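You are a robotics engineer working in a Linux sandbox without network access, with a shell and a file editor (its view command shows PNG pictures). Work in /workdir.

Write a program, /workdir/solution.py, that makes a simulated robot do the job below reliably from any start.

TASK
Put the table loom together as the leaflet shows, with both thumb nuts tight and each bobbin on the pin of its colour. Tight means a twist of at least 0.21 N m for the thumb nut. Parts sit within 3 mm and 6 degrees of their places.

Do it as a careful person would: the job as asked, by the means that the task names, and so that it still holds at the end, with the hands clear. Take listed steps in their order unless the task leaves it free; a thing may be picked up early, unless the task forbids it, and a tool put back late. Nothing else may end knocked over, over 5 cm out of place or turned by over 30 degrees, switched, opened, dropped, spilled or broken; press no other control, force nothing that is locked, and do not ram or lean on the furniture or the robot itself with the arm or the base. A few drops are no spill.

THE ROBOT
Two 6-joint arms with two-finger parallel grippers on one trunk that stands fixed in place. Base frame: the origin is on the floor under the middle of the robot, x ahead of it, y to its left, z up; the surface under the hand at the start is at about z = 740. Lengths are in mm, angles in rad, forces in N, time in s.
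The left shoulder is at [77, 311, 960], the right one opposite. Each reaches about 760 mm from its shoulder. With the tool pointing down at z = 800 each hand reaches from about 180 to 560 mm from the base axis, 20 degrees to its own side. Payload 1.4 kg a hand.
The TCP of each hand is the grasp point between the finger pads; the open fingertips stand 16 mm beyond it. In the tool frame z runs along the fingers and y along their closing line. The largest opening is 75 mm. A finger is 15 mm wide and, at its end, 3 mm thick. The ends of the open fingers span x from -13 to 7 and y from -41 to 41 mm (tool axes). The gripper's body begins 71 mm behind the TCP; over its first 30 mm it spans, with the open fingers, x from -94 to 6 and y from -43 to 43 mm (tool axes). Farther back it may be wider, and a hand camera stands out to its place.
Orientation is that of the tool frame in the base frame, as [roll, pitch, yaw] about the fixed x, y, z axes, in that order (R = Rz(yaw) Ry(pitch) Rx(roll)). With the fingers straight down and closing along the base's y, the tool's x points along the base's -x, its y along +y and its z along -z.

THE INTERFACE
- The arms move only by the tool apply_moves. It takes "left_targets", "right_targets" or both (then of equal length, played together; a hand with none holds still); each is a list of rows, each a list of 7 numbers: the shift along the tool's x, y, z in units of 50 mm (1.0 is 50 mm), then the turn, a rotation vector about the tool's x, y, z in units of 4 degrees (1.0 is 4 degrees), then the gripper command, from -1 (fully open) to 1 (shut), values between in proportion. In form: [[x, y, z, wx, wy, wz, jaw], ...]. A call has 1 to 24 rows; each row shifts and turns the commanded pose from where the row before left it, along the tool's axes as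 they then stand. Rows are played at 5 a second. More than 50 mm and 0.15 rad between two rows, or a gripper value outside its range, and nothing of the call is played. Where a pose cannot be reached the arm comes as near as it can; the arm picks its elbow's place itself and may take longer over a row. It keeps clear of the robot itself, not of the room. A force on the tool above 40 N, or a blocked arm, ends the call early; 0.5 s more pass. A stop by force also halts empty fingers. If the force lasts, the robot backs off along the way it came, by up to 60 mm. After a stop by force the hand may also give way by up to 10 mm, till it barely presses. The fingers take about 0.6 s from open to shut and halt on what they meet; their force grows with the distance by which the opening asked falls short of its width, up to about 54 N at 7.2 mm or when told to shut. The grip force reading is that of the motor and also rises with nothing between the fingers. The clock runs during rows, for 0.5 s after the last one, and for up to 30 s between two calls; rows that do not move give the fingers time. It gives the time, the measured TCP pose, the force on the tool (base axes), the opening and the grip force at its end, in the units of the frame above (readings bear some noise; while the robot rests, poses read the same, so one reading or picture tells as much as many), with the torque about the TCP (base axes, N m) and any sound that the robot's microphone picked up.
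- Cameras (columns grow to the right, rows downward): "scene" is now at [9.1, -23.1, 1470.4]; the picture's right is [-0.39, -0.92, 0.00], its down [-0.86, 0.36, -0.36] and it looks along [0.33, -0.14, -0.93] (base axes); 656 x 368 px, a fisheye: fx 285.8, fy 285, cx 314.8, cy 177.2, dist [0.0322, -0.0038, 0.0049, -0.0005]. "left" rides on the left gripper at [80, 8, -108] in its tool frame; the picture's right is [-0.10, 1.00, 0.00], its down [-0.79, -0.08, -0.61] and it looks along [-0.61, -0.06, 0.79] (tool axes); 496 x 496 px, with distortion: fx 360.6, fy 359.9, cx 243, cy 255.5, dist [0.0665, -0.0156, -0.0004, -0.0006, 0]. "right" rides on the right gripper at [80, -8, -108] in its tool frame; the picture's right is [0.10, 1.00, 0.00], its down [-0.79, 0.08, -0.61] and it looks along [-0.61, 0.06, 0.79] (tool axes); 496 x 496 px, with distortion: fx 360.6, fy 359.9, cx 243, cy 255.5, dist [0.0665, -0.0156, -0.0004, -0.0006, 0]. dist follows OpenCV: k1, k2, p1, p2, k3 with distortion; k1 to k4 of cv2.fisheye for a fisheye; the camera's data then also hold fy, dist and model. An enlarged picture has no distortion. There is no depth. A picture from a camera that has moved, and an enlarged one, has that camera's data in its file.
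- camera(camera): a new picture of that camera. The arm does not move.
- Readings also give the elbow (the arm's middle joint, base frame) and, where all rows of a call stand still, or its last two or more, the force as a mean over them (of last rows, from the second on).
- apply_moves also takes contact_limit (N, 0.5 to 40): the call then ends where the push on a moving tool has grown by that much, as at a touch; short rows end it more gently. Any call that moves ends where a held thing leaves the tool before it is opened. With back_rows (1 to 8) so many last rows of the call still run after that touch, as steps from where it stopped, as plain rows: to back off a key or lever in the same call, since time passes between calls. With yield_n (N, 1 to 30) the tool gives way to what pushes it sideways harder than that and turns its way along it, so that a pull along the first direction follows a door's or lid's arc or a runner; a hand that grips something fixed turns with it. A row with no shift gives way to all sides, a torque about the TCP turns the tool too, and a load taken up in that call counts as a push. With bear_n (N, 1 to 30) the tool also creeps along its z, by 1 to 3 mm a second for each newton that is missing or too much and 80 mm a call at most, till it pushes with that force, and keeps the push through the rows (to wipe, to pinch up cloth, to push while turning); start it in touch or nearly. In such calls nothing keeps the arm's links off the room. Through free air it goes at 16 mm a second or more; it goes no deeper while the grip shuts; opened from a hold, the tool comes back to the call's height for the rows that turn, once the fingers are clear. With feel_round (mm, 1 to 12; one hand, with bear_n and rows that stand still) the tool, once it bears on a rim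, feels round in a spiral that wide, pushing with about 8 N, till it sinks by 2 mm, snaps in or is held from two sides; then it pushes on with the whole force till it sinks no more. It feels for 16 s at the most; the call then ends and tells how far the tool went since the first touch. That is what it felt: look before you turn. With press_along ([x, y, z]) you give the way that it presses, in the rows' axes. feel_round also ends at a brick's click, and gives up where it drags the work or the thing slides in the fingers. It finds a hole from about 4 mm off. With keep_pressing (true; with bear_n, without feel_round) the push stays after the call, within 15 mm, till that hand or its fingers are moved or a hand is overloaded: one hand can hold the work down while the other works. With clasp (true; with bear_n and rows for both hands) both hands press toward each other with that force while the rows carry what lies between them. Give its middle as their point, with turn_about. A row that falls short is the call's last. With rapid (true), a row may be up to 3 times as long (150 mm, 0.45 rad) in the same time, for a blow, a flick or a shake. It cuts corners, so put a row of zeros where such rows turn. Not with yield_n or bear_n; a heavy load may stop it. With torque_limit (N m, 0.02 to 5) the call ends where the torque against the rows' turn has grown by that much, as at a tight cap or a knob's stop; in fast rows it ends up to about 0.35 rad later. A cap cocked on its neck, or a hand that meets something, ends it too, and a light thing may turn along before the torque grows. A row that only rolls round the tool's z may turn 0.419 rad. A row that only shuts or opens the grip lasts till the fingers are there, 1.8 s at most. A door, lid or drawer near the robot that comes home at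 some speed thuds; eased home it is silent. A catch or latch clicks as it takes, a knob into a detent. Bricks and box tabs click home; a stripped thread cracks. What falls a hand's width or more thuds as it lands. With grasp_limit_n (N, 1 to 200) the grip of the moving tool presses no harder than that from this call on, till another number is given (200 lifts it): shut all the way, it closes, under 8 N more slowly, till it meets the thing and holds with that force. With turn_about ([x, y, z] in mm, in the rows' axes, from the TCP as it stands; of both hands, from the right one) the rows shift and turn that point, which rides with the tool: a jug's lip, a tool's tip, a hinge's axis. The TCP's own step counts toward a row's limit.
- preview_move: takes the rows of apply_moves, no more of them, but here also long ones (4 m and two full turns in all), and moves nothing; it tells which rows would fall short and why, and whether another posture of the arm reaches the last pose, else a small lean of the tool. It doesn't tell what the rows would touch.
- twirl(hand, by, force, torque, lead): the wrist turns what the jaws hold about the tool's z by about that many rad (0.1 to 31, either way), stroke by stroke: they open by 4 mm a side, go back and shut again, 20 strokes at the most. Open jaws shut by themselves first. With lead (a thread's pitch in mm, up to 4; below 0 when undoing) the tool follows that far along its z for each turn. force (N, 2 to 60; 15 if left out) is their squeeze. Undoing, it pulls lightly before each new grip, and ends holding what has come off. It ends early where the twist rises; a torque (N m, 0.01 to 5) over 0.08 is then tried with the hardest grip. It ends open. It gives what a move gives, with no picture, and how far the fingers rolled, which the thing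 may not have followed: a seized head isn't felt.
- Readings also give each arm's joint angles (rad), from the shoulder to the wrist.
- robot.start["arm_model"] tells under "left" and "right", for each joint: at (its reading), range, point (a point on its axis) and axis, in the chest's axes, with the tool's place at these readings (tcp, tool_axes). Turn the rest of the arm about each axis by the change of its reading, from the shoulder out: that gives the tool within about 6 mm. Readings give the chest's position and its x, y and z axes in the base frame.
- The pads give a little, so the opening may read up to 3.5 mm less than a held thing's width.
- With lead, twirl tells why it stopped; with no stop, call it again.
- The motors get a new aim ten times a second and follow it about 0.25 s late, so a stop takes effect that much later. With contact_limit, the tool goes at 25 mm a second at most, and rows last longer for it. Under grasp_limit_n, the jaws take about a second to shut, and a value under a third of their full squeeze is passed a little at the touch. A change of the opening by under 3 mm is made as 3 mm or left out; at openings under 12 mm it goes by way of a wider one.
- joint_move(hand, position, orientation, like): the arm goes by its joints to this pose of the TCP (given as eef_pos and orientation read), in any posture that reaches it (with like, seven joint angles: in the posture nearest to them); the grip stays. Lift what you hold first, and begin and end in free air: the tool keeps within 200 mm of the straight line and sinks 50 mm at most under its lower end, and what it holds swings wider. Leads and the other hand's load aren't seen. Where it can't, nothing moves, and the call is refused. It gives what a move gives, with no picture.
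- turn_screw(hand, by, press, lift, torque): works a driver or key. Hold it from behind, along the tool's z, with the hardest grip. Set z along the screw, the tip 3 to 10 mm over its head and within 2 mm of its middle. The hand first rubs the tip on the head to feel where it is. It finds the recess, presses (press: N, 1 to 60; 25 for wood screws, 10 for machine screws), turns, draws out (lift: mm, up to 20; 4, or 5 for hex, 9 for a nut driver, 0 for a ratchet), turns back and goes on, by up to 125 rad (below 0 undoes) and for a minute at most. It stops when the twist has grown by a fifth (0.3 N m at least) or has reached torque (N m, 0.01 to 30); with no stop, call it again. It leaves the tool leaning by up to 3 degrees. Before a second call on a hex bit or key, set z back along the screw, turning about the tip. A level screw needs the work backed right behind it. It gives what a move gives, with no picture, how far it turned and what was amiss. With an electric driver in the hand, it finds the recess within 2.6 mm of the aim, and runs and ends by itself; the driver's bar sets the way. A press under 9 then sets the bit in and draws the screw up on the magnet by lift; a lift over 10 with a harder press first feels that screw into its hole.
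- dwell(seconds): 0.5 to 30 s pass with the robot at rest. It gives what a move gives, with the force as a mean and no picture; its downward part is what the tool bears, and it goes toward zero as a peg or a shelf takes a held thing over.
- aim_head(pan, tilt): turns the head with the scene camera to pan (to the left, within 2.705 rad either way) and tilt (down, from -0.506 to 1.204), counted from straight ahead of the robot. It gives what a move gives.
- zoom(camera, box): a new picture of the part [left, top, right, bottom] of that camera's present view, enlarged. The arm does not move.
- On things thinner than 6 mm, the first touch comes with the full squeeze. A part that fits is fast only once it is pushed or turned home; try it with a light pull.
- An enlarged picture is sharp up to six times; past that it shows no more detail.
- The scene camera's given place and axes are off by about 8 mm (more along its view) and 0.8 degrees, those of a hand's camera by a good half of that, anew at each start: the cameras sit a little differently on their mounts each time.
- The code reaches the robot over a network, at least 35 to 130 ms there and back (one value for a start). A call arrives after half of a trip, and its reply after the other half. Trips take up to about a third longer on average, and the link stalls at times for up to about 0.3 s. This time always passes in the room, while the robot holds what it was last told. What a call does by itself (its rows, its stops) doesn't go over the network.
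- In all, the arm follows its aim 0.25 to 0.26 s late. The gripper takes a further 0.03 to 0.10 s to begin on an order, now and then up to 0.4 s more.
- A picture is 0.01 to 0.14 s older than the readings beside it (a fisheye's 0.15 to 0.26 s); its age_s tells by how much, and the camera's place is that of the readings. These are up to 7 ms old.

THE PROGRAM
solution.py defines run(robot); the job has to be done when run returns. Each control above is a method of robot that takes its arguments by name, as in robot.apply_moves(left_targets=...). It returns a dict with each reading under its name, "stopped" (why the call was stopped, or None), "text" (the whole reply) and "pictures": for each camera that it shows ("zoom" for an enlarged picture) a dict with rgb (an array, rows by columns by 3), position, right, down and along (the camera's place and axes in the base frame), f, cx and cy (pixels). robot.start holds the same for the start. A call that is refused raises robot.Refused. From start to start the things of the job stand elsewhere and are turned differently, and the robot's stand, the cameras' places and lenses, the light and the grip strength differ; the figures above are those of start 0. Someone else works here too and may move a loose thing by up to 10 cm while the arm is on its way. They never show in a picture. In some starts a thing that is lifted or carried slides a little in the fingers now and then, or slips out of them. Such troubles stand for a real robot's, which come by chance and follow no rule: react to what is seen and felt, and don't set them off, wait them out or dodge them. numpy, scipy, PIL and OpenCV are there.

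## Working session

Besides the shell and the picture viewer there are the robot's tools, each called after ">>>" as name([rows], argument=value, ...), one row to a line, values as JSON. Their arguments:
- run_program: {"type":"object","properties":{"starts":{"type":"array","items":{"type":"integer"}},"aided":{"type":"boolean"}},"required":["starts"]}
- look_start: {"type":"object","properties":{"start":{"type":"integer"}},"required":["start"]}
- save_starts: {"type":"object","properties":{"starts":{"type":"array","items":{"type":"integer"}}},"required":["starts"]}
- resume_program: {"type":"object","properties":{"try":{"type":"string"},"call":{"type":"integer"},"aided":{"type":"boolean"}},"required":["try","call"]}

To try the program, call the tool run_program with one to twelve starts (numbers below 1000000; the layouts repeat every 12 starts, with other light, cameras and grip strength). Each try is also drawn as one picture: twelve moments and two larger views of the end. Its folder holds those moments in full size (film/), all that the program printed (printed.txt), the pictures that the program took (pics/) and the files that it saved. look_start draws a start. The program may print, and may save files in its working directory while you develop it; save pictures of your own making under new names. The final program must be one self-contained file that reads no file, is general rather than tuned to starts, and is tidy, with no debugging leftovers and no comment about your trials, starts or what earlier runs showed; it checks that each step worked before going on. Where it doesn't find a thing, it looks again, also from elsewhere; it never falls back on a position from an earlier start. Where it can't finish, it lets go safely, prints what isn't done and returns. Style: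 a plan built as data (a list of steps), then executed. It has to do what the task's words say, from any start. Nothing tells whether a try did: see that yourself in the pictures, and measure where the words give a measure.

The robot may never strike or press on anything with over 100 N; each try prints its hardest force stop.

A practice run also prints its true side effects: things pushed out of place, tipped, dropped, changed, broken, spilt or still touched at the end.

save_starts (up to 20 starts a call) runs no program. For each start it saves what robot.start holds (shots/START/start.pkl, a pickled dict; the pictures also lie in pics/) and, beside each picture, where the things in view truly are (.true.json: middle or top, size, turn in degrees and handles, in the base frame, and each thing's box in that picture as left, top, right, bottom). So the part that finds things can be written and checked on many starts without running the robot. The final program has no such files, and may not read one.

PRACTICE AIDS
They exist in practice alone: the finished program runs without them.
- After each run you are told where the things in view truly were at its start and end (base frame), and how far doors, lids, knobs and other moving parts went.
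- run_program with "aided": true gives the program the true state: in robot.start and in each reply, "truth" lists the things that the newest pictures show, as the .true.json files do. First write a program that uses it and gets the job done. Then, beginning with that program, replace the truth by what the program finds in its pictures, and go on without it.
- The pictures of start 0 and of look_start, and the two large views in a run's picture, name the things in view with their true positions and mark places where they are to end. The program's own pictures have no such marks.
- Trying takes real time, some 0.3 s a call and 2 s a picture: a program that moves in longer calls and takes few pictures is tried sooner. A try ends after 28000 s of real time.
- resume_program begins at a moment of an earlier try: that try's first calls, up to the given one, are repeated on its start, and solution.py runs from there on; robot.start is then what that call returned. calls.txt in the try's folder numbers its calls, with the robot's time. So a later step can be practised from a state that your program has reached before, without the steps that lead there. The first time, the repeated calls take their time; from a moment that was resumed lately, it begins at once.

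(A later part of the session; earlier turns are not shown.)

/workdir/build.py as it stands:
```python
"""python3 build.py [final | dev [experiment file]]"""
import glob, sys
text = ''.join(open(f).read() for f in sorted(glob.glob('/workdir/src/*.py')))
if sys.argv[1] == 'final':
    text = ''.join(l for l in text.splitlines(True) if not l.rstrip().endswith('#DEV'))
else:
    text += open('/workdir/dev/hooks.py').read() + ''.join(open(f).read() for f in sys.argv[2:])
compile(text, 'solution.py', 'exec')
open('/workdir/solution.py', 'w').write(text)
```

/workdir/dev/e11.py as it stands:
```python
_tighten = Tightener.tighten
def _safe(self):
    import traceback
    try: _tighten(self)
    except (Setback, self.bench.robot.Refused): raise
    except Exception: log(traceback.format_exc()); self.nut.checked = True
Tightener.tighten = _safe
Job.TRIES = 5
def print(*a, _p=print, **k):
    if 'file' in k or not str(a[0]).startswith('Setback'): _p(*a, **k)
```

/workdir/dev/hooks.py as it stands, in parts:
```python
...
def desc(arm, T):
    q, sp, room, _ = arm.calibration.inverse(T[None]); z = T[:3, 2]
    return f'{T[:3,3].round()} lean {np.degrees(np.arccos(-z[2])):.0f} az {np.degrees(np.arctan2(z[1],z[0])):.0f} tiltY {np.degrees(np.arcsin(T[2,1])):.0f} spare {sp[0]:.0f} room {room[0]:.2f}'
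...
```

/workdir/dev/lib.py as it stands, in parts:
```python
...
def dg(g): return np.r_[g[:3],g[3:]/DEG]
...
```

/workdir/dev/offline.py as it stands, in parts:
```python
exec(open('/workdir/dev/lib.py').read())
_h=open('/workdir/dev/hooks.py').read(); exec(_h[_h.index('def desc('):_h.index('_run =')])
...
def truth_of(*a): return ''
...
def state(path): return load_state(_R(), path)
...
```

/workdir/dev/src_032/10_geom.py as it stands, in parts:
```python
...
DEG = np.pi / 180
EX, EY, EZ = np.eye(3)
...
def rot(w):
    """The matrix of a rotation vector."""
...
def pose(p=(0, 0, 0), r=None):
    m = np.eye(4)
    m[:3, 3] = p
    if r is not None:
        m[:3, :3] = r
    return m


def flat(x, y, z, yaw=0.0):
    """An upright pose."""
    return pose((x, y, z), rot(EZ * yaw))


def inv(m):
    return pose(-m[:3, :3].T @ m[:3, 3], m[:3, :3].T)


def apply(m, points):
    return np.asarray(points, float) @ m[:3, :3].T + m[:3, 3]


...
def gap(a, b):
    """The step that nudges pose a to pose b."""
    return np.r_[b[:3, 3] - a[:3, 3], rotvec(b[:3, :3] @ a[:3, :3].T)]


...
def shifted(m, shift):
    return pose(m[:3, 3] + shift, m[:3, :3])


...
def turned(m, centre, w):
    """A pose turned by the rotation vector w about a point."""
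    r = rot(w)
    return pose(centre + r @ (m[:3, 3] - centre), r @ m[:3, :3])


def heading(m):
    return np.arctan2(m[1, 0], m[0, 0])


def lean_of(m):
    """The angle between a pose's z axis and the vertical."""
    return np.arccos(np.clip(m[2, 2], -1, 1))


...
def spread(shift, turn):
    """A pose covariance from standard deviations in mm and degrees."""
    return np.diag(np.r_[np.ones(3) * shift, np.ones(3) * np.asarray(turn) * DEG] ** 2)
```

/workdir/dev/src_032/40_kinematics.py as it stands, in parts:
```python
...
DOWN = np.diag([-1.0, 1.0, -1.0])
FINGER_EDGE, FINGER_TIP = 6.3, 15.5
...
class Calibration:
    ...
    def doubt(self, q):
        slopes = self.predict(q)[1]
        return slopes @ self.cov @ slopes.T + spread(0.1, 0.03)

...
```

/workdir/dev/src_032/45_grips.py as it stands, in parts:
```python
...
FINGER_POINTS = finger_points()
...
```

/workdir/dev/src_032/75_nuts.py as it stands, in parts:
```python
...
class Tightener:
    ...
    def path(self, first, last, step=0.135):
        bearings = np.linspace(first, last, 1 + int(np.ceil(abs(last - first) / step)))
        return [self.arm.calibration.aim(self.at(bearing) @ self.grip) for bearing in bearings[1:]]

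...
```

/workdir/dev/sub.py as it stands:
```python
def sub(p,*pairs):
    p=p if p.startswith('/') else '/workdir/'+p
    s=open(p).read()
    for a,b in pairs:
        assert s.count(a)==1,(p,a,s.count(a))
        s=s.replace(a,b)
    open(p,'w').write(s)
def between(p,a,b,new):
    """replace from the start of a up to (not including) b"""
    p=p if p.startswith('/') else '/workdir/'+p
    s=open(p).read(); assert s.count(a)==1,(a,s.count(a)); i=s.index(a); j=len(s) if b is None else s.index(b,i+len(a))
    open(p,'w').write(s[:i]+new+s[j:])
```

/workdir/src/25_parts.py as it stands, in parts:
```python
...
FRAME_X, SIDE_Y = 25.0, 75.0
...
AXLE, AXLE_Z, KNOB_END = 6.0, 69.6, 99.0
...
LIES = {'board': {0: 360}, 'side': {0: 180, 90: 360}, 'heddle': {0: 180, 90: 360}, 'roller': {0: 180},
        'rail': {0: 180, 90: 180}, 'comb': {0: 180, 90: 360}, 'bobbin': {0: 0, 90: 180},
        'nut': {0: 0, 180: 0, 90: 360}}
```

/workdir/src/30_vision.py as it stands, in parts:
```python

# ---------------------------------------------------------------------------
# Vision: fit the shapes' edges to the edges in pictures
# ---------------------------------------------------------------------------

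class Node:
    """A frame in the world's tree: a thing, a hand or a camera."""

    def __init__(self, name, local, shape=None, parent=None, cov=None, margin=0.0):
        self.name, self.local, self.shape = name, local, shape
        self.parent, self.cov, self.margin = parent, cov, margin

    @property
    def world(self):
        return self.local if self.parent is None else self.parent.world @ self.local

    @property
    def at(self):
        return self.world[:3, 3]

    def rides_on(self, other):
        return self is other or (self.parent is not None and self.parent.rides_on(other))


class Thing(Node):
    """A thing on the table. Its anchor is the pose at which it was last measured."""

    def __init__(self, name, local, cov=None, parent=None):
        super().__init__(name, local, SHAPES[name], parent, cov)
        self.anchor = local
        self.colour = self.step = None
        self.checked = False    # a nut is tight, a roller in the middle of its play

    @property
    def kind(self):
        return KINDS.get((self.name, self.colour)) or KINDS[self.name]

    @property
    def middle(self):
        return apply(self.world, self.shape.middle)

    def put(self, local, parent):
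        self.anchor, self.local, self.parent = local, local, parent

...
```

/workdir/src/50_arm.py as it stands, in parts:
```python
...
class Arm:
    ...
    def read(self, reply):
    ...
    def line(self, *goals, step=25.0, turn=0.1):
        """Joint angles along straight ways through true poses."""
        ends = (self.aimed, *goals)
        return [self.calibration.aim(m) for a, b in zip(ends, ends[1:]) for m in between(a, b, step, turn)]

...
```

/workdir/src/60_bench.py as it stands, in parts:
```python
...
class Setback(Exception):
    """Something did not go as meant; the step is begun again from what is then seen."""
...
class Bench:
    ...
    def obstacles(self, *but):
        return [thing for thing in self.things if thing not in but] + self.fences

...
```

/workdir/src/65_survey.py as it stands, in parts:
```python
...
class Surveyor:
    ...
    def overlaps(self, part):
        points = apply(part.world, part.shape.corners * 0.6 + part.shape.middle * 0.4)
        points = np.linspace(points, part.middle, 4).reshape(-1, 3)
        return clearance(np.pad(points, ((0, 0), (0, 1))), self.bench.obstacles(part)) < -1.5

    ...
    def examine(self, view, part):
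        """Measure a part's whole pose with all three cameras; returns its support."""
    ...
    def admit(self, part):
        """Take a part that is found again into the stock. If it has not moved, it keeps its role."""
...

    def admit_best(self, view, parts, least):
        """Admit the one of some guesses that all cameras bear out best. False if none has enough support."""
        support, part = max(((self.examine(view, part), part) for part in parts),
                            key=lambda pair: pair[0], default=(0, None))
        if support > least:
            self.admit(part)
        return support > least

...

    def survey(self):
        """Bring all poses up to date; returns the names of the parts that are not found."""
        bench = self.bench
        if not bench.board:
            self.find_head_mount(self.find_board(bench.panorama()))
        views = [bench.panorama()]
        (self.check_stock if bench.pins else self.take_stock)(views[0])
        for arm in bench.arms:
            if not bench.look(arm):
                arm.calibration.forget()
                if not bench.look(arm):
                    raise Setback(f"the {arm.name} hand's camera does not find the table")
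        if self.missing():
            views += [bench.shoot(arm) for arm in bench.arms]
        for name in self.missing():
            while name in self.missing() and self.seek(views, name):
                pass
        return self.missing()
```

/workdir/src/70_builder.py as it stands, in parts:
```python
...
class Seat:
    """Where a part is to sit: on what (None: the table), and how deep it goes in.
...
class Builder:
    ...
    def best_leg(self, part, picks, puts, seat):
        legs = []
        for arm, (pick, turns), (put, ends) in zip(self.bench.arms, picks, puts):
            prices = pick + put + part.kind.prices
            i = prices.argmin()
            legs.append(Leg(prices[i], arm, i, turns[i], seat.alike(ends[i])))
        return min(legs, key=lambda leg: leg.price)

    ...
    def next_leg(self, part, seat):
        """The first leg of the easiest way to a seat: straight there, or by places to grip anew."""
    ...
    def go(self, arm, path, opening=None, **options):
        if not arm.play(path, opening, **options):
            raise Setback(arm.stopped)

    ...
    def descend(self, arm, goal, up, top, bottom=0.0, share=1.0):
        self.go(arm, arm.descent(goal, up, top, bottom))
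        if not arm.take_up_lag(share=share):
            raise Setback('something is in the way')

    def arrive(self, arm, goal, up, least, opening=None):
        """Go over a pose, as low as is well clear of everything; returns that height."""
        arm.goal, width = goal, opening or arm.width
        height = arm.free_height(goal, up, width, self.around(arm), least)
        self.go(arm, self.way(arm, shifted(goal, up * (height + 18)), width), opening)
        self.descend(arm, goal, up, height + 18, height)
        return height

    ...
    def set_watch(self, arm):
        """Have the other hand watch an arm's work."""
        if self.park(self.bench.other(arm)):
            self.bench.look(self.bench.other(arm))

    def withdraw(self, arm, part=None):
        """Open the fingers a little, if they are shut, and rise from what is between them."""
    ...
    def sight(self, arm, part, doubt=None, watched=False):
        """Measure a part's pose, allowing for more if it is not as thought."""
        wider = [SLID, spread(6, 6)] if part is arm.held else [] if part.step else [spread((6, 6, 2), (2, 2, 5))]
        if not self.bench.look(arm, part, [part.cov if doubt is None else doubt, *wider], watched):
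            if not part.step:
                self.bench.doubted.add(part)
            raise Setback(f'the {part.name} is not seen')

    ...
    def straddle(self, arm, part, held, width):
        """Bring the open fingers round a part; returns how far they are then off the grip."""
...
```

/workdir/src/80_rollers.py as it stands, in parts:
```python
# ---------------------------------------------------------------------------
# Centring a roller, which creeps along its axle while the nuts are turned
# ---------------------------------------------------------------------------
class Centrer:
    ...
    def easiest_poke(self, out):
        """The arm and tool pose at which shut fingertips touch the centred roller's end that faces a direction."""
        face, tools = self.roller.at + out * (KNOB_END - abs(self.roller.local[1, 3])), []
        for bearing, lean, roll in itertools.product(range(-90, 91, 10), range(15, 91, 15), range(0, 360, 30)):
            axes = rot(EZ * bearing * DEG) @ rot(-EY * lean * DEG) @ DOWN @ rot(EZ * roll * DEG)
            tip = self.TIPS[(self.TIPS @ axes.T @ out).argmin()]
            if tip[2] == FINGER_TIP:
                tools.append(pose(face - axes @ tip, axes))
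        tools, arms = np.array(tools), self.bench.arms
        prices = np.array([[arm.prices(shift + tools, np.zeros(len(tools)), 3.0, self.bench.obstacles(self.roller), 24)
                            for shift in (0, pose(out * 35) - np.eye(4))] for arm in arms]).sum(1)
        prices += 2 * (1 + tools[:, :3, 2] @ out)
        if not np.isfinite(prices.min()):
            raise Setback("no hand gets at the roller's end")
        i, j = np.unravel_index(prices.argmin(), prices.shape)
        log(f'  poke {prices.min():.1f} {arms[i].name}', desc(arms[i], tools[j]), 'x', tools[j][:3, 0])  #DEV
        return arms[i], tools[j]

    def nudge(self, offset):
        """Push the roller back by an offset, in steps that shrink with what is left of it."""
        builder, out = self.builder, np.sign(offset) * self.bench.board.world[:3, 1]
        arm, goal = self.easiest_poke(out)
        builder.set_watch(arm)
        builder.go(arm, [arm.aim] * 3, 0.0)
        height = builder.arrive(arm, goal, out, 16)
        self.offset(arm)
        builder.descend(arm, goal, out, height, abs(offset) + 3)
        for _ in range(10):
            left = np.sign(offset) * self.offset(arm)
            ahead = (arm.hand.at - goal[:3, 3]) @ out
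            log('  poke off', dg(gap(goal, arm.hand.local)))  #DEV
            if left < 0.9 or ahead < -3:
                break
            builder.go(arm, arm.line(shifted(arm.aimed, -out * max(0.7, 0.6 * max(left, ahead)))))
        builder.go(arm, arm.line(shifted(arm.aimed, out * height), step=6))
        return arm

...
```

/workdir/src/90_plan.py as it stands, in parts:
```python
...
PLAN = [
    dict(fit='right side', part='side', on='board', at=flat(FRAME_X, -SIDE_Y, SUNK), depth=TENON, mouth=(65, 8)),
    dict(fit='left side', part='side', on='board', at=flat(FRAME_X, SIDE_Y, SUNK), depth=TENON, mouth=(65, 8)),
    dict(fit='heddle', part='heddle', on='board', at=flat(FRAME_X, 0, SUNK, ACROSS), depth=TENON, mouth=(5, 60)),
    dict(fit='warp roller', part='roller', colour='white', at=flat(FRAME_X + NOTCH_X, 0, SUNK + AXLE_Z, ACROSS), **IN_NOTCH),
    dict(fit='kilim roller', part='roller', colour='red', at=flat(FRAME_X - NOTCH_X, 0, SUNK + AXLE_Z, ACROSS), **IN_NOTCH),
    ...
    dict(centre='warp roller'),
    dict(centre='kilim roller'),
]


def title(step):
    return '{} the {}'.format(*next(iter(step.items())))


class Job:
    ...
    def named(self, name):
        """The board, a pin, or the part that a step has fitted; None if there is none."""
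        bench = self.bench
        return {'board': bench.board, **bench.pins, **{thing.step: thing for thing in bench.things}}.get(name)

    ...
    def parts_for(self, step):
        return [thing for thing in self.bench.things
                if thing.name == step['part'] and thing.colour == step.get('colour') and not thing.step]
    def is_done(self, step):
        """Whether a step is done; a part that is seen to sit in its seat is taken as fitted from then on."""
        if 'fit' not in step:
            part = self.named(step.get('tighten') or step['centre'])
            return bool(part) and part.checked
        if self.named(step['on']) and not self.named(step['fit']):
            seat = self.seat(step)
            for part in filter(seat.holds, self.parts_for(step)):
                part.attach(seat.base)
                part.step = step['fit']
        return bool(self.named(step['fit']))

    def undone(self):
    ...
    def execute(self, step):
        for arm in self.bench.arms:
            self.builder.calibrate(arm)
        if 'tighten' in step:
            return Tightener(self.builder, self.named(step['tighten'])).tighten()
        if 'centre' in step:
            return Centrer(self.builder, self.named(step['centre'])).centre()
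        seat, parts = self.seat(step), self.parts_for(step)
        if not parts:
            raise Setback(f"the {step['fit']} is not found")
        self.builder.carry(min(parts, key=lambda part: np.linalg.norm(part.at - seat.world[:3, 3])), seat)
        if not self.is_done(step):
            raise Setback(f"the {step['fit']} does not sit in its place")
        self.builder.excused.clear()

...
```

```bash
cd /workdir && cat > /tmp/ed2.py <<'EOF'
import sys; sys.path.insert(0,'/workdir/dev')
from sub import *
between('src/65_survey.py','    def admit_best(self','    def survey(self','''    def candidates(self, views, name):
        """Sets of guesses at a part of a name: where one was, turned or not, and then lying anywhere in each view."""
        yield [Thing(name, turned(old.world, old.middle, EZ * yaw * DEG)) for old in self.bench.lost if old.name == name
               for yaw in range(0, 1 if old.step else max(1, LIES[name][0]), 45)]
        for view in views:
            guesses = [pair for pair in self.guesses(view, name, LIES[name]) if not self.overlaps(pair[1])]
            log('  guesses', [(round(s, 2), p.middle.round().tolist(), round(lean_of(p.world) / DEG)) for s, p in guesses[:4]])  #DEV
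            yield [part for support, part in guesses[:4] if support > max(0.35, guesses[0][0] - 0.2)]

    def seek(self, views, name):
        """Find one more part of a name. False if there is none."""
        tried = [(0.48, None)]
        for parts in self.candidates(views, name):
            tried += [(self.examine(views[0], part), part) for part in parts]
            support, part = max(tried, key=lambda pair: pair[0])
            if support > 0.62:
                break
        if part:
            self.admit(part)
        return bool(part)

''')
open('/workdir/src/80_rollers.py','w').write('''

# ---------------------------------------------------------------------------
# Centring a part in its play: turning the nuts can shift the rollers and tilt the heddle
# ---------------------------------------------------------------------------

class Centrer:
    # The way in which a part gives (board's axes), the point to watch, its depth, its allowed offset, and the doubt.
    PLAYS = {'roller': (EY, 0 * EZ, KNOB_END, 1.5, spread((0.5, 4, 0.2), (0.15, 0.15, 0.5))),
             'heddle': (EX, 110 * EZ, 5.0, 3.0, spread(0.4, (0.2, 2.5, 0.3)))}
    TIPS = np.vstack([FINGER_POINTS[FINGER_POINTS[:, 2] > -12] * (1, side, 1) for side in (-1, 1)])

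    def __init__(self, builder, part):
        self.builder, self.bench, self.part = builder, builder.bench, part
        self.way, self.point, self.depth, self.allowed, self.doubt = self.PLAYS[part.name]

    def offset(self, arm):
        """How far the part is seen to be off the frame's middle."""
        self.builder.sight(arm, self.part, self.doubt, watched=True)
        log(f'  {self.part.name} at {(apply(self.part.local, self.point) - FRAME_X * EX) @ self.way:.2f}', truth_of(self.bench, self.part))  #DEV
        return (apply(self.part.local, self.point) - FRAME_X * EX) @ self.way

    def easiest_poke(self, out, offset):
        """The arm and tool pose at which shut fingertips touch the centred part's face that looks in a direction."""
        face, tools = apply(self.part.world, self.point) + out * (self.depth - offset), []
        for bearing, lean, roll in itertools.product(range(-120, 121, 10), range(15, 91, 15), range(0, 360, 30)):
            axes = rot(EZ * bearing * DEG) @ rot(-EY * lean * DEG) @ DOWN @ rot(EZ * roll * DEG)
            tip = self.TIPS[(self.TIPS @ axes.T @ out).argmin()]
            if tip[2] == FINGER_TIP:
                tools.append(pose(face - axes @ tip, axes))
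        tools, arms = np.array(tools), self.bench.arms
        stops = ((0, self.bench.obstacles(self.part)), (offset + 5, [self.part]), (35, self.bench.obstacles()))
        prices = np.array([[arm.prices(pose(out * back) - np.eye(4) + tools, np.zeros(len(tools)), 3.0, things, 24)
                            for back, things in stops] for arm in arms]).sum(1)
        prices += 3 * (1 + tools[:, :3, 2] @ out)
        if not np.isfinite(prices.min()):
            raise Setback(f'no hand gets at the {self.part.name}')
        i, j = np.unravel_index(prices.argmin(), prices.shape)
        log(f'  poke {prices.min():.1f} {arms[i].name}', desc(arms[i], tools[j]), 'x', tools[j][:3, 0])  #DEV
        return arms[i], tools[j]

    def nudge(self, offset):
        """Push the part back by an offset, in steps that shrink with what is left of it."""
        builder, out = self.builder, np.sign(offset) * self.bench.board.world[:3, :3] @ self.way
        arm, goal = self.easiest_poke(out, abs(offset))
        builder.set_watch(arm)
        builder.go(arm, [arm.aim] * 3, 0.0)
        height = builder.arrive(arm, goal, out, 16)
        self.offset(arm)
        builder.descend(arm, goal, out, height, abs(offset) + 3)
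        for _ in range(10):
            left = np.sign(offset) * self.offset(arm)
            ahead = (arm.hand.at - goal[:3, 3]) @ out
            log('  poke off', dg(gap(goal, arm.hand.local)))  #DEV
            if left < 0.6 * self.allowed or ahead < -3:
                break
            builder.go(arm, arm.line(shifted(arm.aimed, -out * max(0.7, 0.6 * max(left, ahead)))))
        builder.go(arm, arm.line(shifted(arm.aimed, out * height), step=6))
        return arm

    def centre(self):
        arm = self.bench.arms[0]
        for _ in range(4):
            offset = self.offset(arm)
            if abs(offset) < self.allowed:
                self.part.checked = True
                return
            arm = self.nudge(offset)
        raise Setback(f'the {self.part.name} does not stay in the middle')
''')
sub('src/90_plan.py',("""    dict(centre='kilim roller'),
""","""    dict(centre='kilim roller'),
    dict(centre='heddle'),
"""))
sub('src/30_vision.py',("a nut is tight, a roller in the middle of its play","a nut is tight, another part in the middle of its play"))
EOF
python3 /tmp/ed2.py; cat > /tmp/pk.py <<'EOF'
exec(open('/workdir/dev/offline.py').read())
import sys,time
def log(*a): print(*a)
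for run in sys.argv[1:]:
    f=max(glob.glob(f'/workdir/runs/{run}/state_*.pkl'),key=lambda p:int(p.split('_')[-1][:-4]))
    job=state(f); b=job.bench; b.fences.append(Thing('trunk',np.eye(4))); print(run,b.board.at.round())
    for name in ('heddle','warp roller','kilim roller'):
        c=Centrer(job.builder,job.named(name))
        for s in (1,-1):
            t=time.time(); loc=c.part.local
            c.part.local=nudge(loc,np.r_[0,0,0,0,s*0.06,0] if name=='heddle' else np.r_[0,3*s,0,0,0,0])
            off=(apply(c.part.local, c.point) - FRAME_X * EX) @ c.way
            try: print(name,round(off,1),end=' '); c.easiest_poke(s*c.way,abs(off))
            except Setback as e: print(e)
            c.part.local=loc
EOF
cat dev/lib.py | head -20; python3 /tmp/pk.py 032_start60 032_start64 032_start66 032_start70 031_start53
```

```text
import glob,pickle,sys,time
sys.path.insert(0,'/workdir/dev')
log=print
def show(f,t): print(t)
for _f in sorted(glob.glob('/workdir/src/*.py')):
    exec(compile(open(_f).read(),_f,'exec'))
from mont import mont
np.set_printoptions(precision=2,suppress=True,linewidth=200)
def campose(d): 
    return pose(d['position'],Rotation.from_matrix(np.array([d['right'],d['down'],d['along']]).T).as_matrix())
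def dg(g): return np.r_[g[:3],g[3:]/DEG]
def overlay(fit,pic,scale=2,box=None):
    im=cv2.resize(pic.rgb[...,::-1],None,fx=scale,fy=scale,interpolation=cv2.INTER_CUBIC).copy()
    for p in fit.probes:
        if p.picture is pic:
            miss=p.miss if p.miss is not None else np.zeros(len(p))
            for (u,v),m in zip((p.pixels()+.5)*scale-.5,miss):
                cv2.circle(im,(int(round(u*8)),int(round(v*8))),9,(0,255,0) if abs(m)<1 else (255,0,255),-1,cv2.LINE_AA,3)
    return im
def loadlog(run): return pickle.load(open(glob.glob(f'/workdir/runs/{run:03d}_*/log.pkl')[0],'rb'))
032_start60 [583. -70. 740.]
heddle 6.4 no hand gets at the heddle
heddle -6.8   poke 1.4 right [587. -70. 860.] lean 60 az 0 tiltY 0 spare 127 room 1.06 x [-0.5   0.   -0.87]
warp roller 3.4   poke 2.1 left [664.  45. 821.] lean 60 az -60 tiltY 49 spare 55 room 0.57 x [ 0.62  0.65 -0.43]
warp roller -2.6   poke 2.1 right [ 665. -185.  822.] lean 60 az 60 tiltY -26 spare 61 room 0.71 x [ 0.22 -0.63 -0.75]
kilim roller 2.2   poke 1.6 left [547.  45. 820.] lean 60 az -80 tiltY 26 spare 106 room 0.65 x [ 0.42  0.51 -0.75]
kilim roller -3.8   poke 1.7 right [ 549. -186.  820.] lean 60 az 80 tiltY 0 spare 85 room 0.51 x [-0.09 -0.49 -0.87]
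032_start64 [ 583. -119.  740.]
heddle 6.3 no hand gets at the heddle
heddle -6.9   poke 1.4 right [ 587. -119.  860.] lean 60 az 0 tiltY 0 spare 150 room 1.12 x [-0.5   0.   -0.87]
warp roller 3.2   poke 2.2 left [665.  -4. 818.] lean 75 az -60 tiltY 29 spare 57 room 0.86 x [ 0.32  0.44 -0.84]
warp roller -2.8   poke 2.2 right [ 663. -234.  822.] lean 60 az 50 tiltY -26 spare 84 room 0.79 x [ 0.1  -0.65 -0.75]
kilim roller 3.0   poke 1.5 left [547.  -4. 820.] lean 60 az -80 tiltY 26 spare 101 room 0.71 x [ 0.42  0.51 -0.75]
kilim roller -3.0   poke 1.7 right [ 545. -234.  824.] lean 45 az 70 tiltY 21 spare 86 room 0.76 x [-0.26  0.75  0.61]
032_start66 [584.  30. 740.]
heddle 6.8 no hand gets at the heddle
heddle -6.4   poke 1.4 left [587.  30. 860.] lean 60 az 0 tiltY 0 spare 104 room 1.02 x [-0.5   0.   -0.87]
warp roller 2.8   poke 2.1 left [666. 145. 822.] lean 60 az -60 tiltY 26 spare 60 room 0.76 x [ 0.22  0.63 -0.75]
warp roller -3.2   poke 2.1 right [665. -85. 821.] lean 60 az 60 tiltY -49 spare 67 room 0.52 x [ 0.62 -0.65 -0.43]
kilim roller 3.3   poke 1.7 left [549. 146. 820.] lean 60 az -80 tiltY 0 spare 93 room 0.54 x [-0.09  0.49 -0.87]
kilim roller -2.7   poke 1.6 right [547. -85. 820.] lean 60 az 80 tiltY -26 spare 114 room 0.58 x [ 0.42 -0.51 -0.75]
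032_start70 [586. -20. 740.]
heddle 6.3 no hand gets at the heddle
heddle -6.9   poke 1.5 right [589. -20. 860.] lean 60 az 0 tiltY 0 spare 98 room 1.02 x [-0.5   0.   -0.87]
warp roller 3.2   poke 2.0 left [666.  95. 821.] lean 60 az -60 tiltY 49 spare 74 room 0.51 x [ 0.62  0.65 -0.43]
warp roller -2.8   poke 2.1 right [ 667. -135.  822.] lean 60 az 60 tiltY -26 spare 59 room 0.77 x [ 0.22 -0.63 -0.75]
kilim roller 2.7   poke 1.6 left [550.  96. 820.] lean 60 az -80 tiltY 26 spare 119 room 0.59 x [ 0.42  0.51 -0.75]
kilim roller -3.3   poke 1.7 right [ 551. -135.  822.] lean 60 az 70 tiltY -26 spare 149 room 0.65 x [ 0.32 -0.58 -0.75]
031_start53 [ 585. -122.  740.]
heddle 6.1 no hand gets at the heddle
heddle -7.1   poke 1.4 right [ 589. -122.  860.] lean 60 az 0 tiltY 0 spare 147 room 1.18 x [-0.5   0.   -0.87]
warp roller 3.6   poke 2.2 left [665.  -7. 821.] lean 60 az -60 tiltY 49 spare 48 room 0.65 x [ 0.62  0.65 -0.43]
warp roller -2.4   poke 2.2 right [ 664. -236.  822.] lean 60 az 50 tiltY -26 spare 81 room 0.78 x [ 0.1  -0.65 -0.75]
kilim roller 3.0   poke 1.5 left [548.  -6. 820.] lean 60 az -80 tiltY 26 spare 103 room 0.72 x [ 0.42  0.51 -0.75]
kilim roller -3.0   poke 1.8 right [ 546. -236.  824.] lean 45 az 70 tiltY 21 spare 82 room 0.76 x [-0.26  0.75  0.61]
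```

```bash
cd /workdir && cp dev/src_032/80_rollers.py src/80_rollers.py && cat > /tmp/ed3.py <<'EOF'
import sys; sys.path.insert(0,'/workdir/dev')
from sub import *
sub('src/80_rollers.py',("left < 0.6","left < 0.9"),
("# Centring a roller, which creeps along its axle while the nuts are turned","# Setting right what the turning of the nuts can disturb: a roller may creep along its axle, the heddle may lean"))
open('/workdir/src/80_rollers.py','a').write('''

def straighten(builder, heddle):
    """If the heddle leans in its slot, take it by its top and set it upright."""
    arm = builder.bench.arms[0]
    for _ in range(4):
        builder.sight(arm, heddle, spread(0.4, (0.2, 2.5, 0.3)), watched=True)
        log(f'  heddle leans {lean_of(heddle.local) / DEG:.1f}', truth_of(builder.bench, heddle))  #DEV
        if lean_of(heddle.local) < 1.7 * DEG:
            heddle.checked = True
            return
        rates = builder.rates(heddle, heddle.world, builder.PICK_SLACK, 24)
        leg = builder.best_leg(heddle, rates, rates, Seat(heddle.parent, heddle.local))
        if not np.isfinite(leg.price):
            raise Setback('no hand gets at the heddle')
        arm = leg.arm
        builder.set_watch(arm)
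        heddle.put(heddle.local @ leg.turn, heddle.parent)
        log(f'  grip {leg.price:.1f} {arm.name}', desc(arm, heddle.world @ heddle.kind.grips[leg.grip]))  #DEV
        builder.straddle(arm, heddle, heddle.kind.grips[leg.grip], heddle.kind.widths[leg.grip])
        builder.go(arm, [arm.aim] * 3, 0.0)
        leaning = heddle.world
        heddle.put(flat(FRAME_X, *heddle.local[1:3, 3], heading(heddle.local)), heddle.parent)
        builder.go(arm, arm.line(heddle.world @ inv(leaning) @ arm.aimed, step=2))
        builder.withdraw(arm, heddle)
    raise Setback('the heddle does not stay upright')
''')
sub('src/90_plan.py',("dict(centre='heddle')","dict(straighten='heddle')"),
("part = self.named(step.get('tighten') or step['centre'])","part = self.named(*step.values())"),
("""        seat, parts = self.seat(step), self.parts_for(step)
""","""        if 'straighten' in step:
            return straighten(self.builder, self.named(step['straighten']))
        seat, parts = self.seat(step), self.parts_for(step)
"""))
sub('src/30_vision.py',("a nut is tight, another part in the middle of its play","a nut is tight, a roller centred, the heddle upright"))
EOF
python3 /tmp/ed3.py; cat > /tmp/pk2.py <<'EOF'
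exec(open('/workdir/dev/offline.py').read())
for run in sys.argv[1:]:
    f=max(glob.glob(f'/workdir/runs/{run}/state_*.pkl'),key=lambda p:int(p.split('_')[-1][:-4]))
    job=state(f); b=job.bench; B=job.builder; b.fences.append(Thing('trunk',np.eye(4))); h=job.named('heddle'); loc=h.local
    for s in (1,-1):
        h.local=nudge(loc,np.r_[0,0,0,0,s*0.06,0]); rates=B.rates(h,h.world,6,24); leg=B.best_leg(h,rates,rates,Seat(h.parent,h.local))
        print(run,round(leg.price,1),leg.arm.name,desc(leg.arm,h.world@leg.turn@h.kind.grips[leg.grip]))
EOF
python3 /tmp/pk2.py 032_start60 032_start64 032_start66 032_start70 031_start53 031_start52; cat dev/e13.py | head -20; tail -12 runs/032_start66/trace.txt | cut -c1-200
```

```text
032_start60 inf left [615. -75. 858.] lean 90 az 90 tiltY -3 spare -323 room -1.99
032_start60 3.5 right [602. -75. 857.] lean 68 az 88 tiltY -3 spare 21 room 0.40
032_start64 inf left [ 615. -124.  858.] lean 90 az 90 tiltY -3 spare -358 room -1.20
032_start64 6.0 right [ 602. -124.  856.] lean 67 az 89 tiltY -4 spare 11 room 0.37
032_start66 inf left [616.  25. 858.] lean 90 az 90 tiltY -4 spare -259 room -1.17
032_start66 3.9 left [602.  36. 856.] lean 68 az -89 tiltY 3 spare 19 room 0.43
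032_start70 inf left [617. -25. 859.] lean 90 az 90 tiltY -3 spare -291 room -1.18
032_start70 3.9 right [604. -25. 857.] lean 67 az 88 tiltY -4 spare 18 room 0.44
031_start53 inf left [ 616. -127.  859.] lean 90 az 90 tiltY -3 spare -360 room -1.20
031_start53 inf left [ 603. -127.  858.] lean 90 az 90 tiltY 4 spare -355 room -1.20
031_start52 inf left [ 617. -125.  859.] lean 90 az 90 tiltY -3 spare -360 room -1.20
031_start52 6.0 right [ 604. -125.  857.] lean 67 az 88 tiltY -4 spare 11 room 0.37
def experiment(R):
    job = Job(R); b = job.bench; B = job.builder
    b.raise_head()
    for arm in b.arms: b.find_mount(arm)
    job.look_round(); save_state(job); data = []
    for pan, tilt in ((0, .95), (.4, .55), (-.4, .55), (-.45, 1.15), (.45, 1.15), (0, .95)):
        r = R.aim_head(pan=pan, tilt=tilt); log(r['text'][-300:].replace('\n', ' | '), list(r['pictures']))
        b.fisheye = R.camera(camera='scene')['pictures']['scene']
        p = b.panorama(); log(pan, tilt, p.size, camera_pose(b.fisheye)[:3, 3])
        data.append(dict(rgb=cv2.imencode('.png', p.rgb)[1], f=p.f, cx=p.centre[0], cy=p.centre[1], nominal=camera_pose(b.fisheye), truth=R.last.get('truth')))
    pickle.dump(data, open('head.pkl', 'wb'))
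[882 3117s]   poke off [-0.2 -1.3 -1.7 -0.2  0.3 -0.1]
[886 3130s]   p208 look right hand [ 0.   0.1 -0.  -0.   0.  -0. ] rest [   0.9 2959.3] roller [ 0.   1.1 -0.  -0.   0.   0. ] [  0.9 322. ] grades 0.85 0.79
[886 3131s]   roller at 0.30 truth-est [-0.4  0.6  0.7] tilt 9
[886 3131s]   poke off [-0.2 -0.3 -1.5 -0.2  0.4 -0.2]
[890 3145s]   p209 look right hand [-0.4  0.6  0.1  0.   0.   0. ] rest [   0.9 2945.3] roller [-0.   0.4  0.1  0.   0.  -0. ] [  0.9 328. ] grades 0.83 0.88
[890 3145s]   roller at 0.72 truth-est [-0.4  0.2  0.6] tilt 9
[893 3151s]     drift [-0.8 -2.   2.8 -0.   0.1 -0.4] bias [-0.9  0.5  0.9 -0.   0.5 -0.3]
[901 3167s]   p210 survey boa 0.85 sid 0.91 sid 0.90 hed 0.64 rol 0.97 rol 0.94 rai 0.91 rai 0.94 com 0.89 bob 0.90 bob 0.94 bob 0.76 nut 0.98 nut 0.92 head [ 0.  -0.  -0.5  0.   0.  -0. ]
[902 3171s]   p211 look left hand [-0.  0.  0. -0. -0.  0.] rest [  0.8 609.9] grades 0.79
[903 3173s]   p212 look right hand [ 0.3 -0.4  0.   0.  -0.1 -0. ] rest [  0.8 555.9] grades 0.77
[903 3173s] saved state 903
[903 3173s] end; robot time 2718 cpu 298 clock None
```

```bash
cd /workdir && python3 - <<'EOF'
s=open('/tmp/ed2.py').read()
a=s.index("open('/workdir/src/80_rollers.py','w')"); b=s.index("sub('src/90_plan.py'")
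exec(s[a:b])
import sys; sys.path.insert(0,'/workdir/dev')
from sub import *
sub('src/80_rollers.py',("FINGER_POINTS[:, 2] > -12","FINGER_POINTS[:, 2] == FINGER_TIP"),
("""            tip = self.TIPS[(self.TIPS @ axes.T @ out).argmin()]
            if tip[2] == FINGER_TIP:
                tools.append(pose(face - axes @ tip, axes))
""","""            tools.append(pose(face - axes @ self.TIPS[(self.TIPS @ axes.T @ out).argmin()], axes))
"""),("range(-120, 121, 10)","range(-90, 91, 10)"))
sub('src/90_plan.py',("dict(straighten='heddle')","dict(centre='heddle')"),
("""        if 'straighten' in step:
            return straighten(self.builder, self.named(step['straighten']))
""",""))
sub('src/30_vision.py',("a nut is tight, a roller centred, the heddle upright","a nut is tight, another part in the middle of its play"))
EOF
python3 /tmp/pk.py 032_start60 032_start64 032_start66 031_start53 031_start52
```

```text
032_start60 [583. -70. 740.]
heddle 6.4 no hand gets at the heddle
heddle -6.8   poke 1.4 right [587. -70. 860.] lean 60 az 0 tiltY 0 spare 127 room 1.06 x [-0.5   0.   -0.87]
warp roller 3.4   poke 2.1 left [664.  45. 821.] lean 60 az -60 tiltY 49 spare 55 room 0.57 x [ 0.62  0.65 -0.43]
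warp roller -2.6   poke 2.1 right [ 665. -185.  822.] lean 60 az 60 tiltY -26 spare 61 room 0.71 x [ 0.22 -0.63 -0.75]
kilim roller 2.2   poke 1.6 left [547.  45. 820.] lean 60 az -80 tiltY 26 spare 106 room 0.65 x [ 0.42  0.51 -0.75]
kilim roller -3.8   poke 1.7 right [ 549. -186.  820.] lean 60 az 80 tiltY 0 spare 85 room 0.51 x [-0.09 -0.49 -0.87]
032_start64 [ 583. -119.  740.]
heddle 6.3   poke 10.0 right [ 612. -129.  871.] lean 45 az 50 tiltY 21 spare 48 room 1.06 x [-0.78 -0.15 -0.61]
heddle -6.9   poke 1.4 right [ 587. -119.  860.] lean 60 az 0 tiltY 0 spare 150 room 1.12 x [-0.5   0.   -0.87]
warp roller 3.2   poke 2.2 left [665.  -4. 818.] lean 75 az -60 tiltY 29 spare 57 room 0.86 x [ 0.32  0.44 -0.84]
warp roller -2.8   poke 2.2 right [ 663. -234.  822.] lean 60 az 50 tiltY -26 spare 84 room 0.79 x [ 0.1  -0.65 -0.75]
kilim roller 3.0   poke 1.5 left [547.  -4. 820.] lean 60 az -80 tiltY 26 spare 101 room 0.71 x [ 0.42  0.51 -0.75]
kilim roller -3.0   poke 1.7 right [ 545. -234.  824.] lean 45 az 70 tiltY 21 spare 86 room 0.76 x [-0.26  0.75  0.61]
032_start66 [584.  30. 740.]
heddle 6.8 no hand gets at the heddle
heddle -6.4   poke 1.4 left [587.  30. 860.] lean 60 az 0 tiltY 0 spare 104 room 1.02 x [-0.5   0.   -0.87]
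warp roller 2.8   poke 2.1 left [666. 145. 822.] lean 60 az -60 tiltY 26 spare 60 room 0.76 x [ 0.22  0.63 -0.75]
warp roller -3.2   poke 2.1 right [665. -85. 821.] lean 60 az 60 tiltY -49 spare 67 room 0.52 x [ 0.62 -0.65 -0.43]
kilim roller 3.3   poke 1.7 left [549. 146. 820.] lean 60 az -80 tiltY 0 spare 93 room 0.54 x [-0.09  0.49 -0.87]
kilim roller -2.7   poke 1.6 right [547. -85. 820.] lean 60 az 80 tiltY -26 spare 114 room 0.58 x [ 0.42 -0.51 -0.75]
031_start53 [ 585. -122.  740.]
heddle 6.1 no hand gets at the heddle
heddle -7.1   poke 1.4 right [ 589. -122.  860.] lean 60 az 0 tiltY 0 spare 147 room 1.18 x [-0.5   0.   -0.87]
warp roller 3.6   poke 2.2 left [665.  -7. 821.] lean 60 az -60 tiltY 49 spare 48 room 0.65 x [ 0.62  0.65 -0.43]
warp roller -2.4   poke 2.2 right [ 664. -236.  822.] lean 60 az 50 tiltY -26 spare 81 room 0.78 x [ 0.1  -0.65 -0.75]
kilim roller 3.0   poke 1.5 left [548.  -6. 820.] lean 60 az -80 tiltY 26 spare 103 room 0.72 x [ 0.42  0.51 -0.75]
kilim roller -3.0   poke 1.8 right [ 546. -236.  824.] lean 45 az 70 tiltY 21 spare 82 room 0.76 x [-0.26  0.75  0.61]
031_start52 [ 585. -121.  740.]
heddle 6.5 no hand gets at the heddle
heddle -6.7   poke 1.4 right [ 589. -120.  860.] lean 60 az 0 tiltY 0 spare 149 room 1.12 x [-0.5   0.   -0.87]
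warp roller 2.8   poke 2.2 left [665.  -6. 821.] lean 60 az -60 tiltY 49 spare 47 room 0.65 x [ 0.62  0.65 -0.43]
warp roller -3.2   poke 2.2 right [ 664. -235.  822.] lean 60 az 50 tiltY -26 spare 82 room 0.79 x [ 0.1  -0.65 -0.75]
kilim roller 1.7   poke 1.5 left [548.  -5. 820.] lean 60 az -80 tiltY 26 spare 102 room 0.71 x [ 0.42  0.51 -0.75]
kilim roller -4.3   poke 1.7 right [ 546. -235.  824.] lean 45 az 70 tiltY 21 spare 85 room 0.76 x [-0.26  0.75  0.61]
```

```bash
cd /workdir && python3 - <<'EOF'
import sys; sys.path.insert(0,'/workdir/dev')
from sub import *
sub('src/80_rollers.py',
("""    TIPS = np.vstack([FINGER_POINTS[FINGER_POINTS[:, 2] == FINGER_TIP] * (1, side, 1) for side in (-1, 1)])
""","""    TIPS = np.vstack([np.linspace((tip, side * 2.6, FINGER_TIP), (knee, side * 7.4, -11), 18)
                      for tip, knee in ((-6, -28), (FINGER_EDGE, FINGER_EDGE)) for side in (-1, 1)])
"""),
("""            tools.append(pose(face - axes @ self.TIPS[(self.TIPS @ axes.T @ out).argmin()], axes))
""","""            tips = self.TIPS @ axes.T
            tips = tips[tips[:, 2] < tips[:, 2].min() + 8]
            tools.append(pose(face - np.r_[tips[(tips @ out).argmin(), :2], tips[:, 2].min() + 4], axes))
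"""),("110 * EZ","114 * EZ"))
EOF
python3 /tmp/pk.py 032_start60 032_start64 032_start66 031_start53 031_start52
```

```text
032_start60 [583. -70. 740.]
heddle 6.7   poke 6.1 right [618. -64. 871.] lean 60 az 70 tiltY -26 spare 70 room 0.74 x [ 0.32 -0.58 -0.75]
heddle -7.0   poke 1.6 right [589. -66. 870.] lean 60 az 10 tiltY 49 spare 156 room 0.85 x [-0.4   0.81 -0.43]
warp roller 3.4   poke 2.2 left [664.  44. 826.] lean 60 az -50 tiltY 49 spare 66 room 0.72 x [ 0.5   0.75 -0.43]
warp roller -2.6   poke 2.2 right [ 664. -184.  826.] lean 60 az 50 tiltY -49 spare 102 room 0.54 x [ 0.5  -0.75 -0.43]
kilim roller 2.2   poke 1.7 left [549.  43. 829.] lean 45 az -70 tiltY 21 spare 88 room 0.86 x [ 0.26  0.75 -0.61]
kilim roller -3.8   poke 1.8 right [ 549. -184.  829.] lean 45 az 70 tiltY 21 spare 94 room 0.57 x [-0.26  0.75  0.61]
032_start64 [ 583. -119.  740.]
heddle 6.6   poke 6.0 right [ 618. -113.  871.] lean 60 az 70 tiltY -26 spare 75 room 0.67 x [ 0.32 -0.58 -0.75]
heddle -7.1   poke 1.6 right [ 589. -115.  870.] lean 60 az 10 tiltY 49 spare 174 room 0.95 x [-0.4   0.81 -0.43]
warp roller 3.2   poke 2.3 left [665.  -6. 826.] lean 60 az -50 tiltY 49 spare 54 room 0.78 x [ 0.5   0.75 -0.43]
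warp roller -2.8   poke 2.5 right [ 665. -233.  826.] lean 60 az 50 tiltY -49 spare 100 room 0.39 x [ 0.5  -0.75 -0.43]
kilim roller 3.0   poke 1.7 left [550.  -6. 830.] lean 45 az -70 tiltY 21 spare 76 room 0.96 x [ 0.26  0.75 -0.61]
kilim roller -3.0   poke 1.8 right [ 550. -233.  829.] lean 45 az 70 tiltY 21 spare 81 room 0.75 x [-0.26  0.75  0.61]
032_start66 [584.  30. 740.]
heddle 7.1   poke 6.2 left [619.  25. 871.] lean 60 az -60 tiltY 26 spare 80 room 0.95 x [ 0.22  0.63 -0.75]
heddle -6.6   poke 1.6 left [589.  26. 870.] lean 60 az -10 tiltY -49 spare 138 room 0.83 x [-0.4  -0.81 -0.43]
warp roller 2.8   poke 2.2 left [665. 144. 826.] lean 60 az -50 tiltY 49 spare 98 room 0.60 x [ 0.5   0.75 -0.43]
warp roller -3.2   poke 2.1 right [665. -84. 826.] lean 60 az 50 tiltY -49 spare 80 room 0.68 x [ 0.5  -0.75 -0.43]
kilim roller 3.3   poke 1.8 left [550. 144. 829.] lean 45 az -70 tiltY 21 spare 116 room 0.65 x [ 0.26  0.75 -0.61]
kilim roller -2.7   poke 1.7 right [550. -83. 829.] lean 45 az 70 tiltY -21 spare 102 room 0.79 x [ 0.26 -0.75 -0.61]
031_start53 [ 585. -122.  740.]
heddle 6.3   poke 6.1 right [ 620. -117.  871.] lean 60 az 60 tiltY -26 spare 96 room 0.81 x [ 0.22 -0.63 -0.75]
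heddle -7.4   poke 1.6 right [ 590. -118.  870.] lean 60 az 10 tiltY 49 spare 170 room 0.95 x [-0.4   0.81 -0.43]
warp roller 3.6   poke 2.3 left [666.  -8. 826.] lean 60 az -50 tiltY 49 spare 56 room 0.79 x [ 0.5   0.75 -0.43]
warp roller -2.4   poke 2.4 right [ 666. -236.  826.] lean 60 az 50 tiltY -49 spare 97 room 0.43 x [ 0.5  -0.75 -0.43]
kilim roller 3.0   poke 1.7 left [550.  -8. 829.] lean 45 az -70 tiltY 21 spare 78 room 0.96 x [ 0.26  0.75 -0.61]
kilim roller -3.0   poke 1.8 right [ 550. -236.  829.] lean 45 az 70 tiltY 21 spare 77 room 0.76 x [-0.26  0.75  0.61]
031_start52 [ 585. -121.  740.]
heddle 6.7   poke 6.1 right [ 620. -114.  871.] lean 60 az 70 tiltY -26 spare 73 room 0.67 x [ 0.32 -0.58 -0.75]
heddle -7.0   poke 1.6 right [ 591. -116.  870.] lean 60 az 10 tiltY 49 spare 172 room 0.95 x [-0.4   0.81 -0.43]
warp roller 2.8   poke 2.3 left [666.  -7. 826.] lean 60 az -50 tiltY 49 spare 55 room 0.78 x [ 0.5   0.75 -0.43]
warp roller -3.2   poke 2.5 right [ 666. -234.  826.] lean 60 az 50 tiltY -49 spare 99 room 0.40 x [ 0.5  -0.75 -0.43]
kilim roller 1.7   poke 1.7 left [551.  -7. 829.] lean 45 az -70 tiltY 21 spare 77 room 0.96 x [ 0.26  0.75 -0.61]
kilim roller -4.3   poke 1.8 right [ 551. -235.  829.] lean 45 az 70 tiltY 21 spare 80 room 0.76 x [-0.26  0.75  0.61]
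```

```bash
cd /workdir && cat > dev/e16.py <<'EOF'
PLAN.insert(11, PLAN.pop())
Centrer.PLAYS['roller'] = Centrer.PLAYS['roller'][:3] + (1.1,) + Centrer.PLAYS['roller'][4:]
EOF
python3 build.py dev dev/e11.py dev/e16.py && cp -r src dev/src_034 && python3 - <<'EOF'
exec(open('/workdir/dev/offline.py').read())
job=state('/workdir/runs/032_start65/state_110.pkl' if glob.glob('/workdir/runs/032_start65/state_110.pkl') else sorted(glob.glob('/workdir/runs/032_start65/state_1??.pkl'))[0]); b=job.bench; b.fences.append(Thing('trunk',np.eye(4)))
step=job.undone()[0]; print(title(step)); part=job.parts_for(step)[0]
for i in range(4):
    leg=job.builder.next_leg(part,job.seat(step)); leg.arm.failures.append(part.world@leg.turn@part.kind.grips[leg.grip])
EOF
```

```text
fit the heddle
  direct 3.4
  leg 3.4 left pick [514.  35. 852.] lean 82 az 4 tiltY 0 spare 204 room 0.44 put [609. -74. 856.] lean 82 az -90 tiltY -0 spare 16 room 0.36 grip [-45.22   0.   107.67]
  direct 3.4
  leg 3.4 left pick [514.  35. 852.] lean 82 az 4 tiltY 0 spare 204 room 0.44 put [609. -74. 856.] lean 82 az -90 tiltY -0 spare 16 room 0.36 grip [-45.22   0.   107.67]
  direct 6.1
  leg 5.7 left pick [554.  38. 855.] lean 45 az 4 tiltY 0 spare 82 room 1.09 put [380.   5. 851.] lean 45 az -90 tiltY 0 spare 173 room 0.90 grip [ -4.95   0.   111.12]
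  direct 6.1
  leg 5.8 left pick [554.  38. 855.] lean 45 az 4 tiltY 0 spare 82 room 1.09 put [380.   5. 851.] lean 45 az -90 tiltY 0 spare 173 room 0.90 grip [ -4.95   0.   111.12]
```

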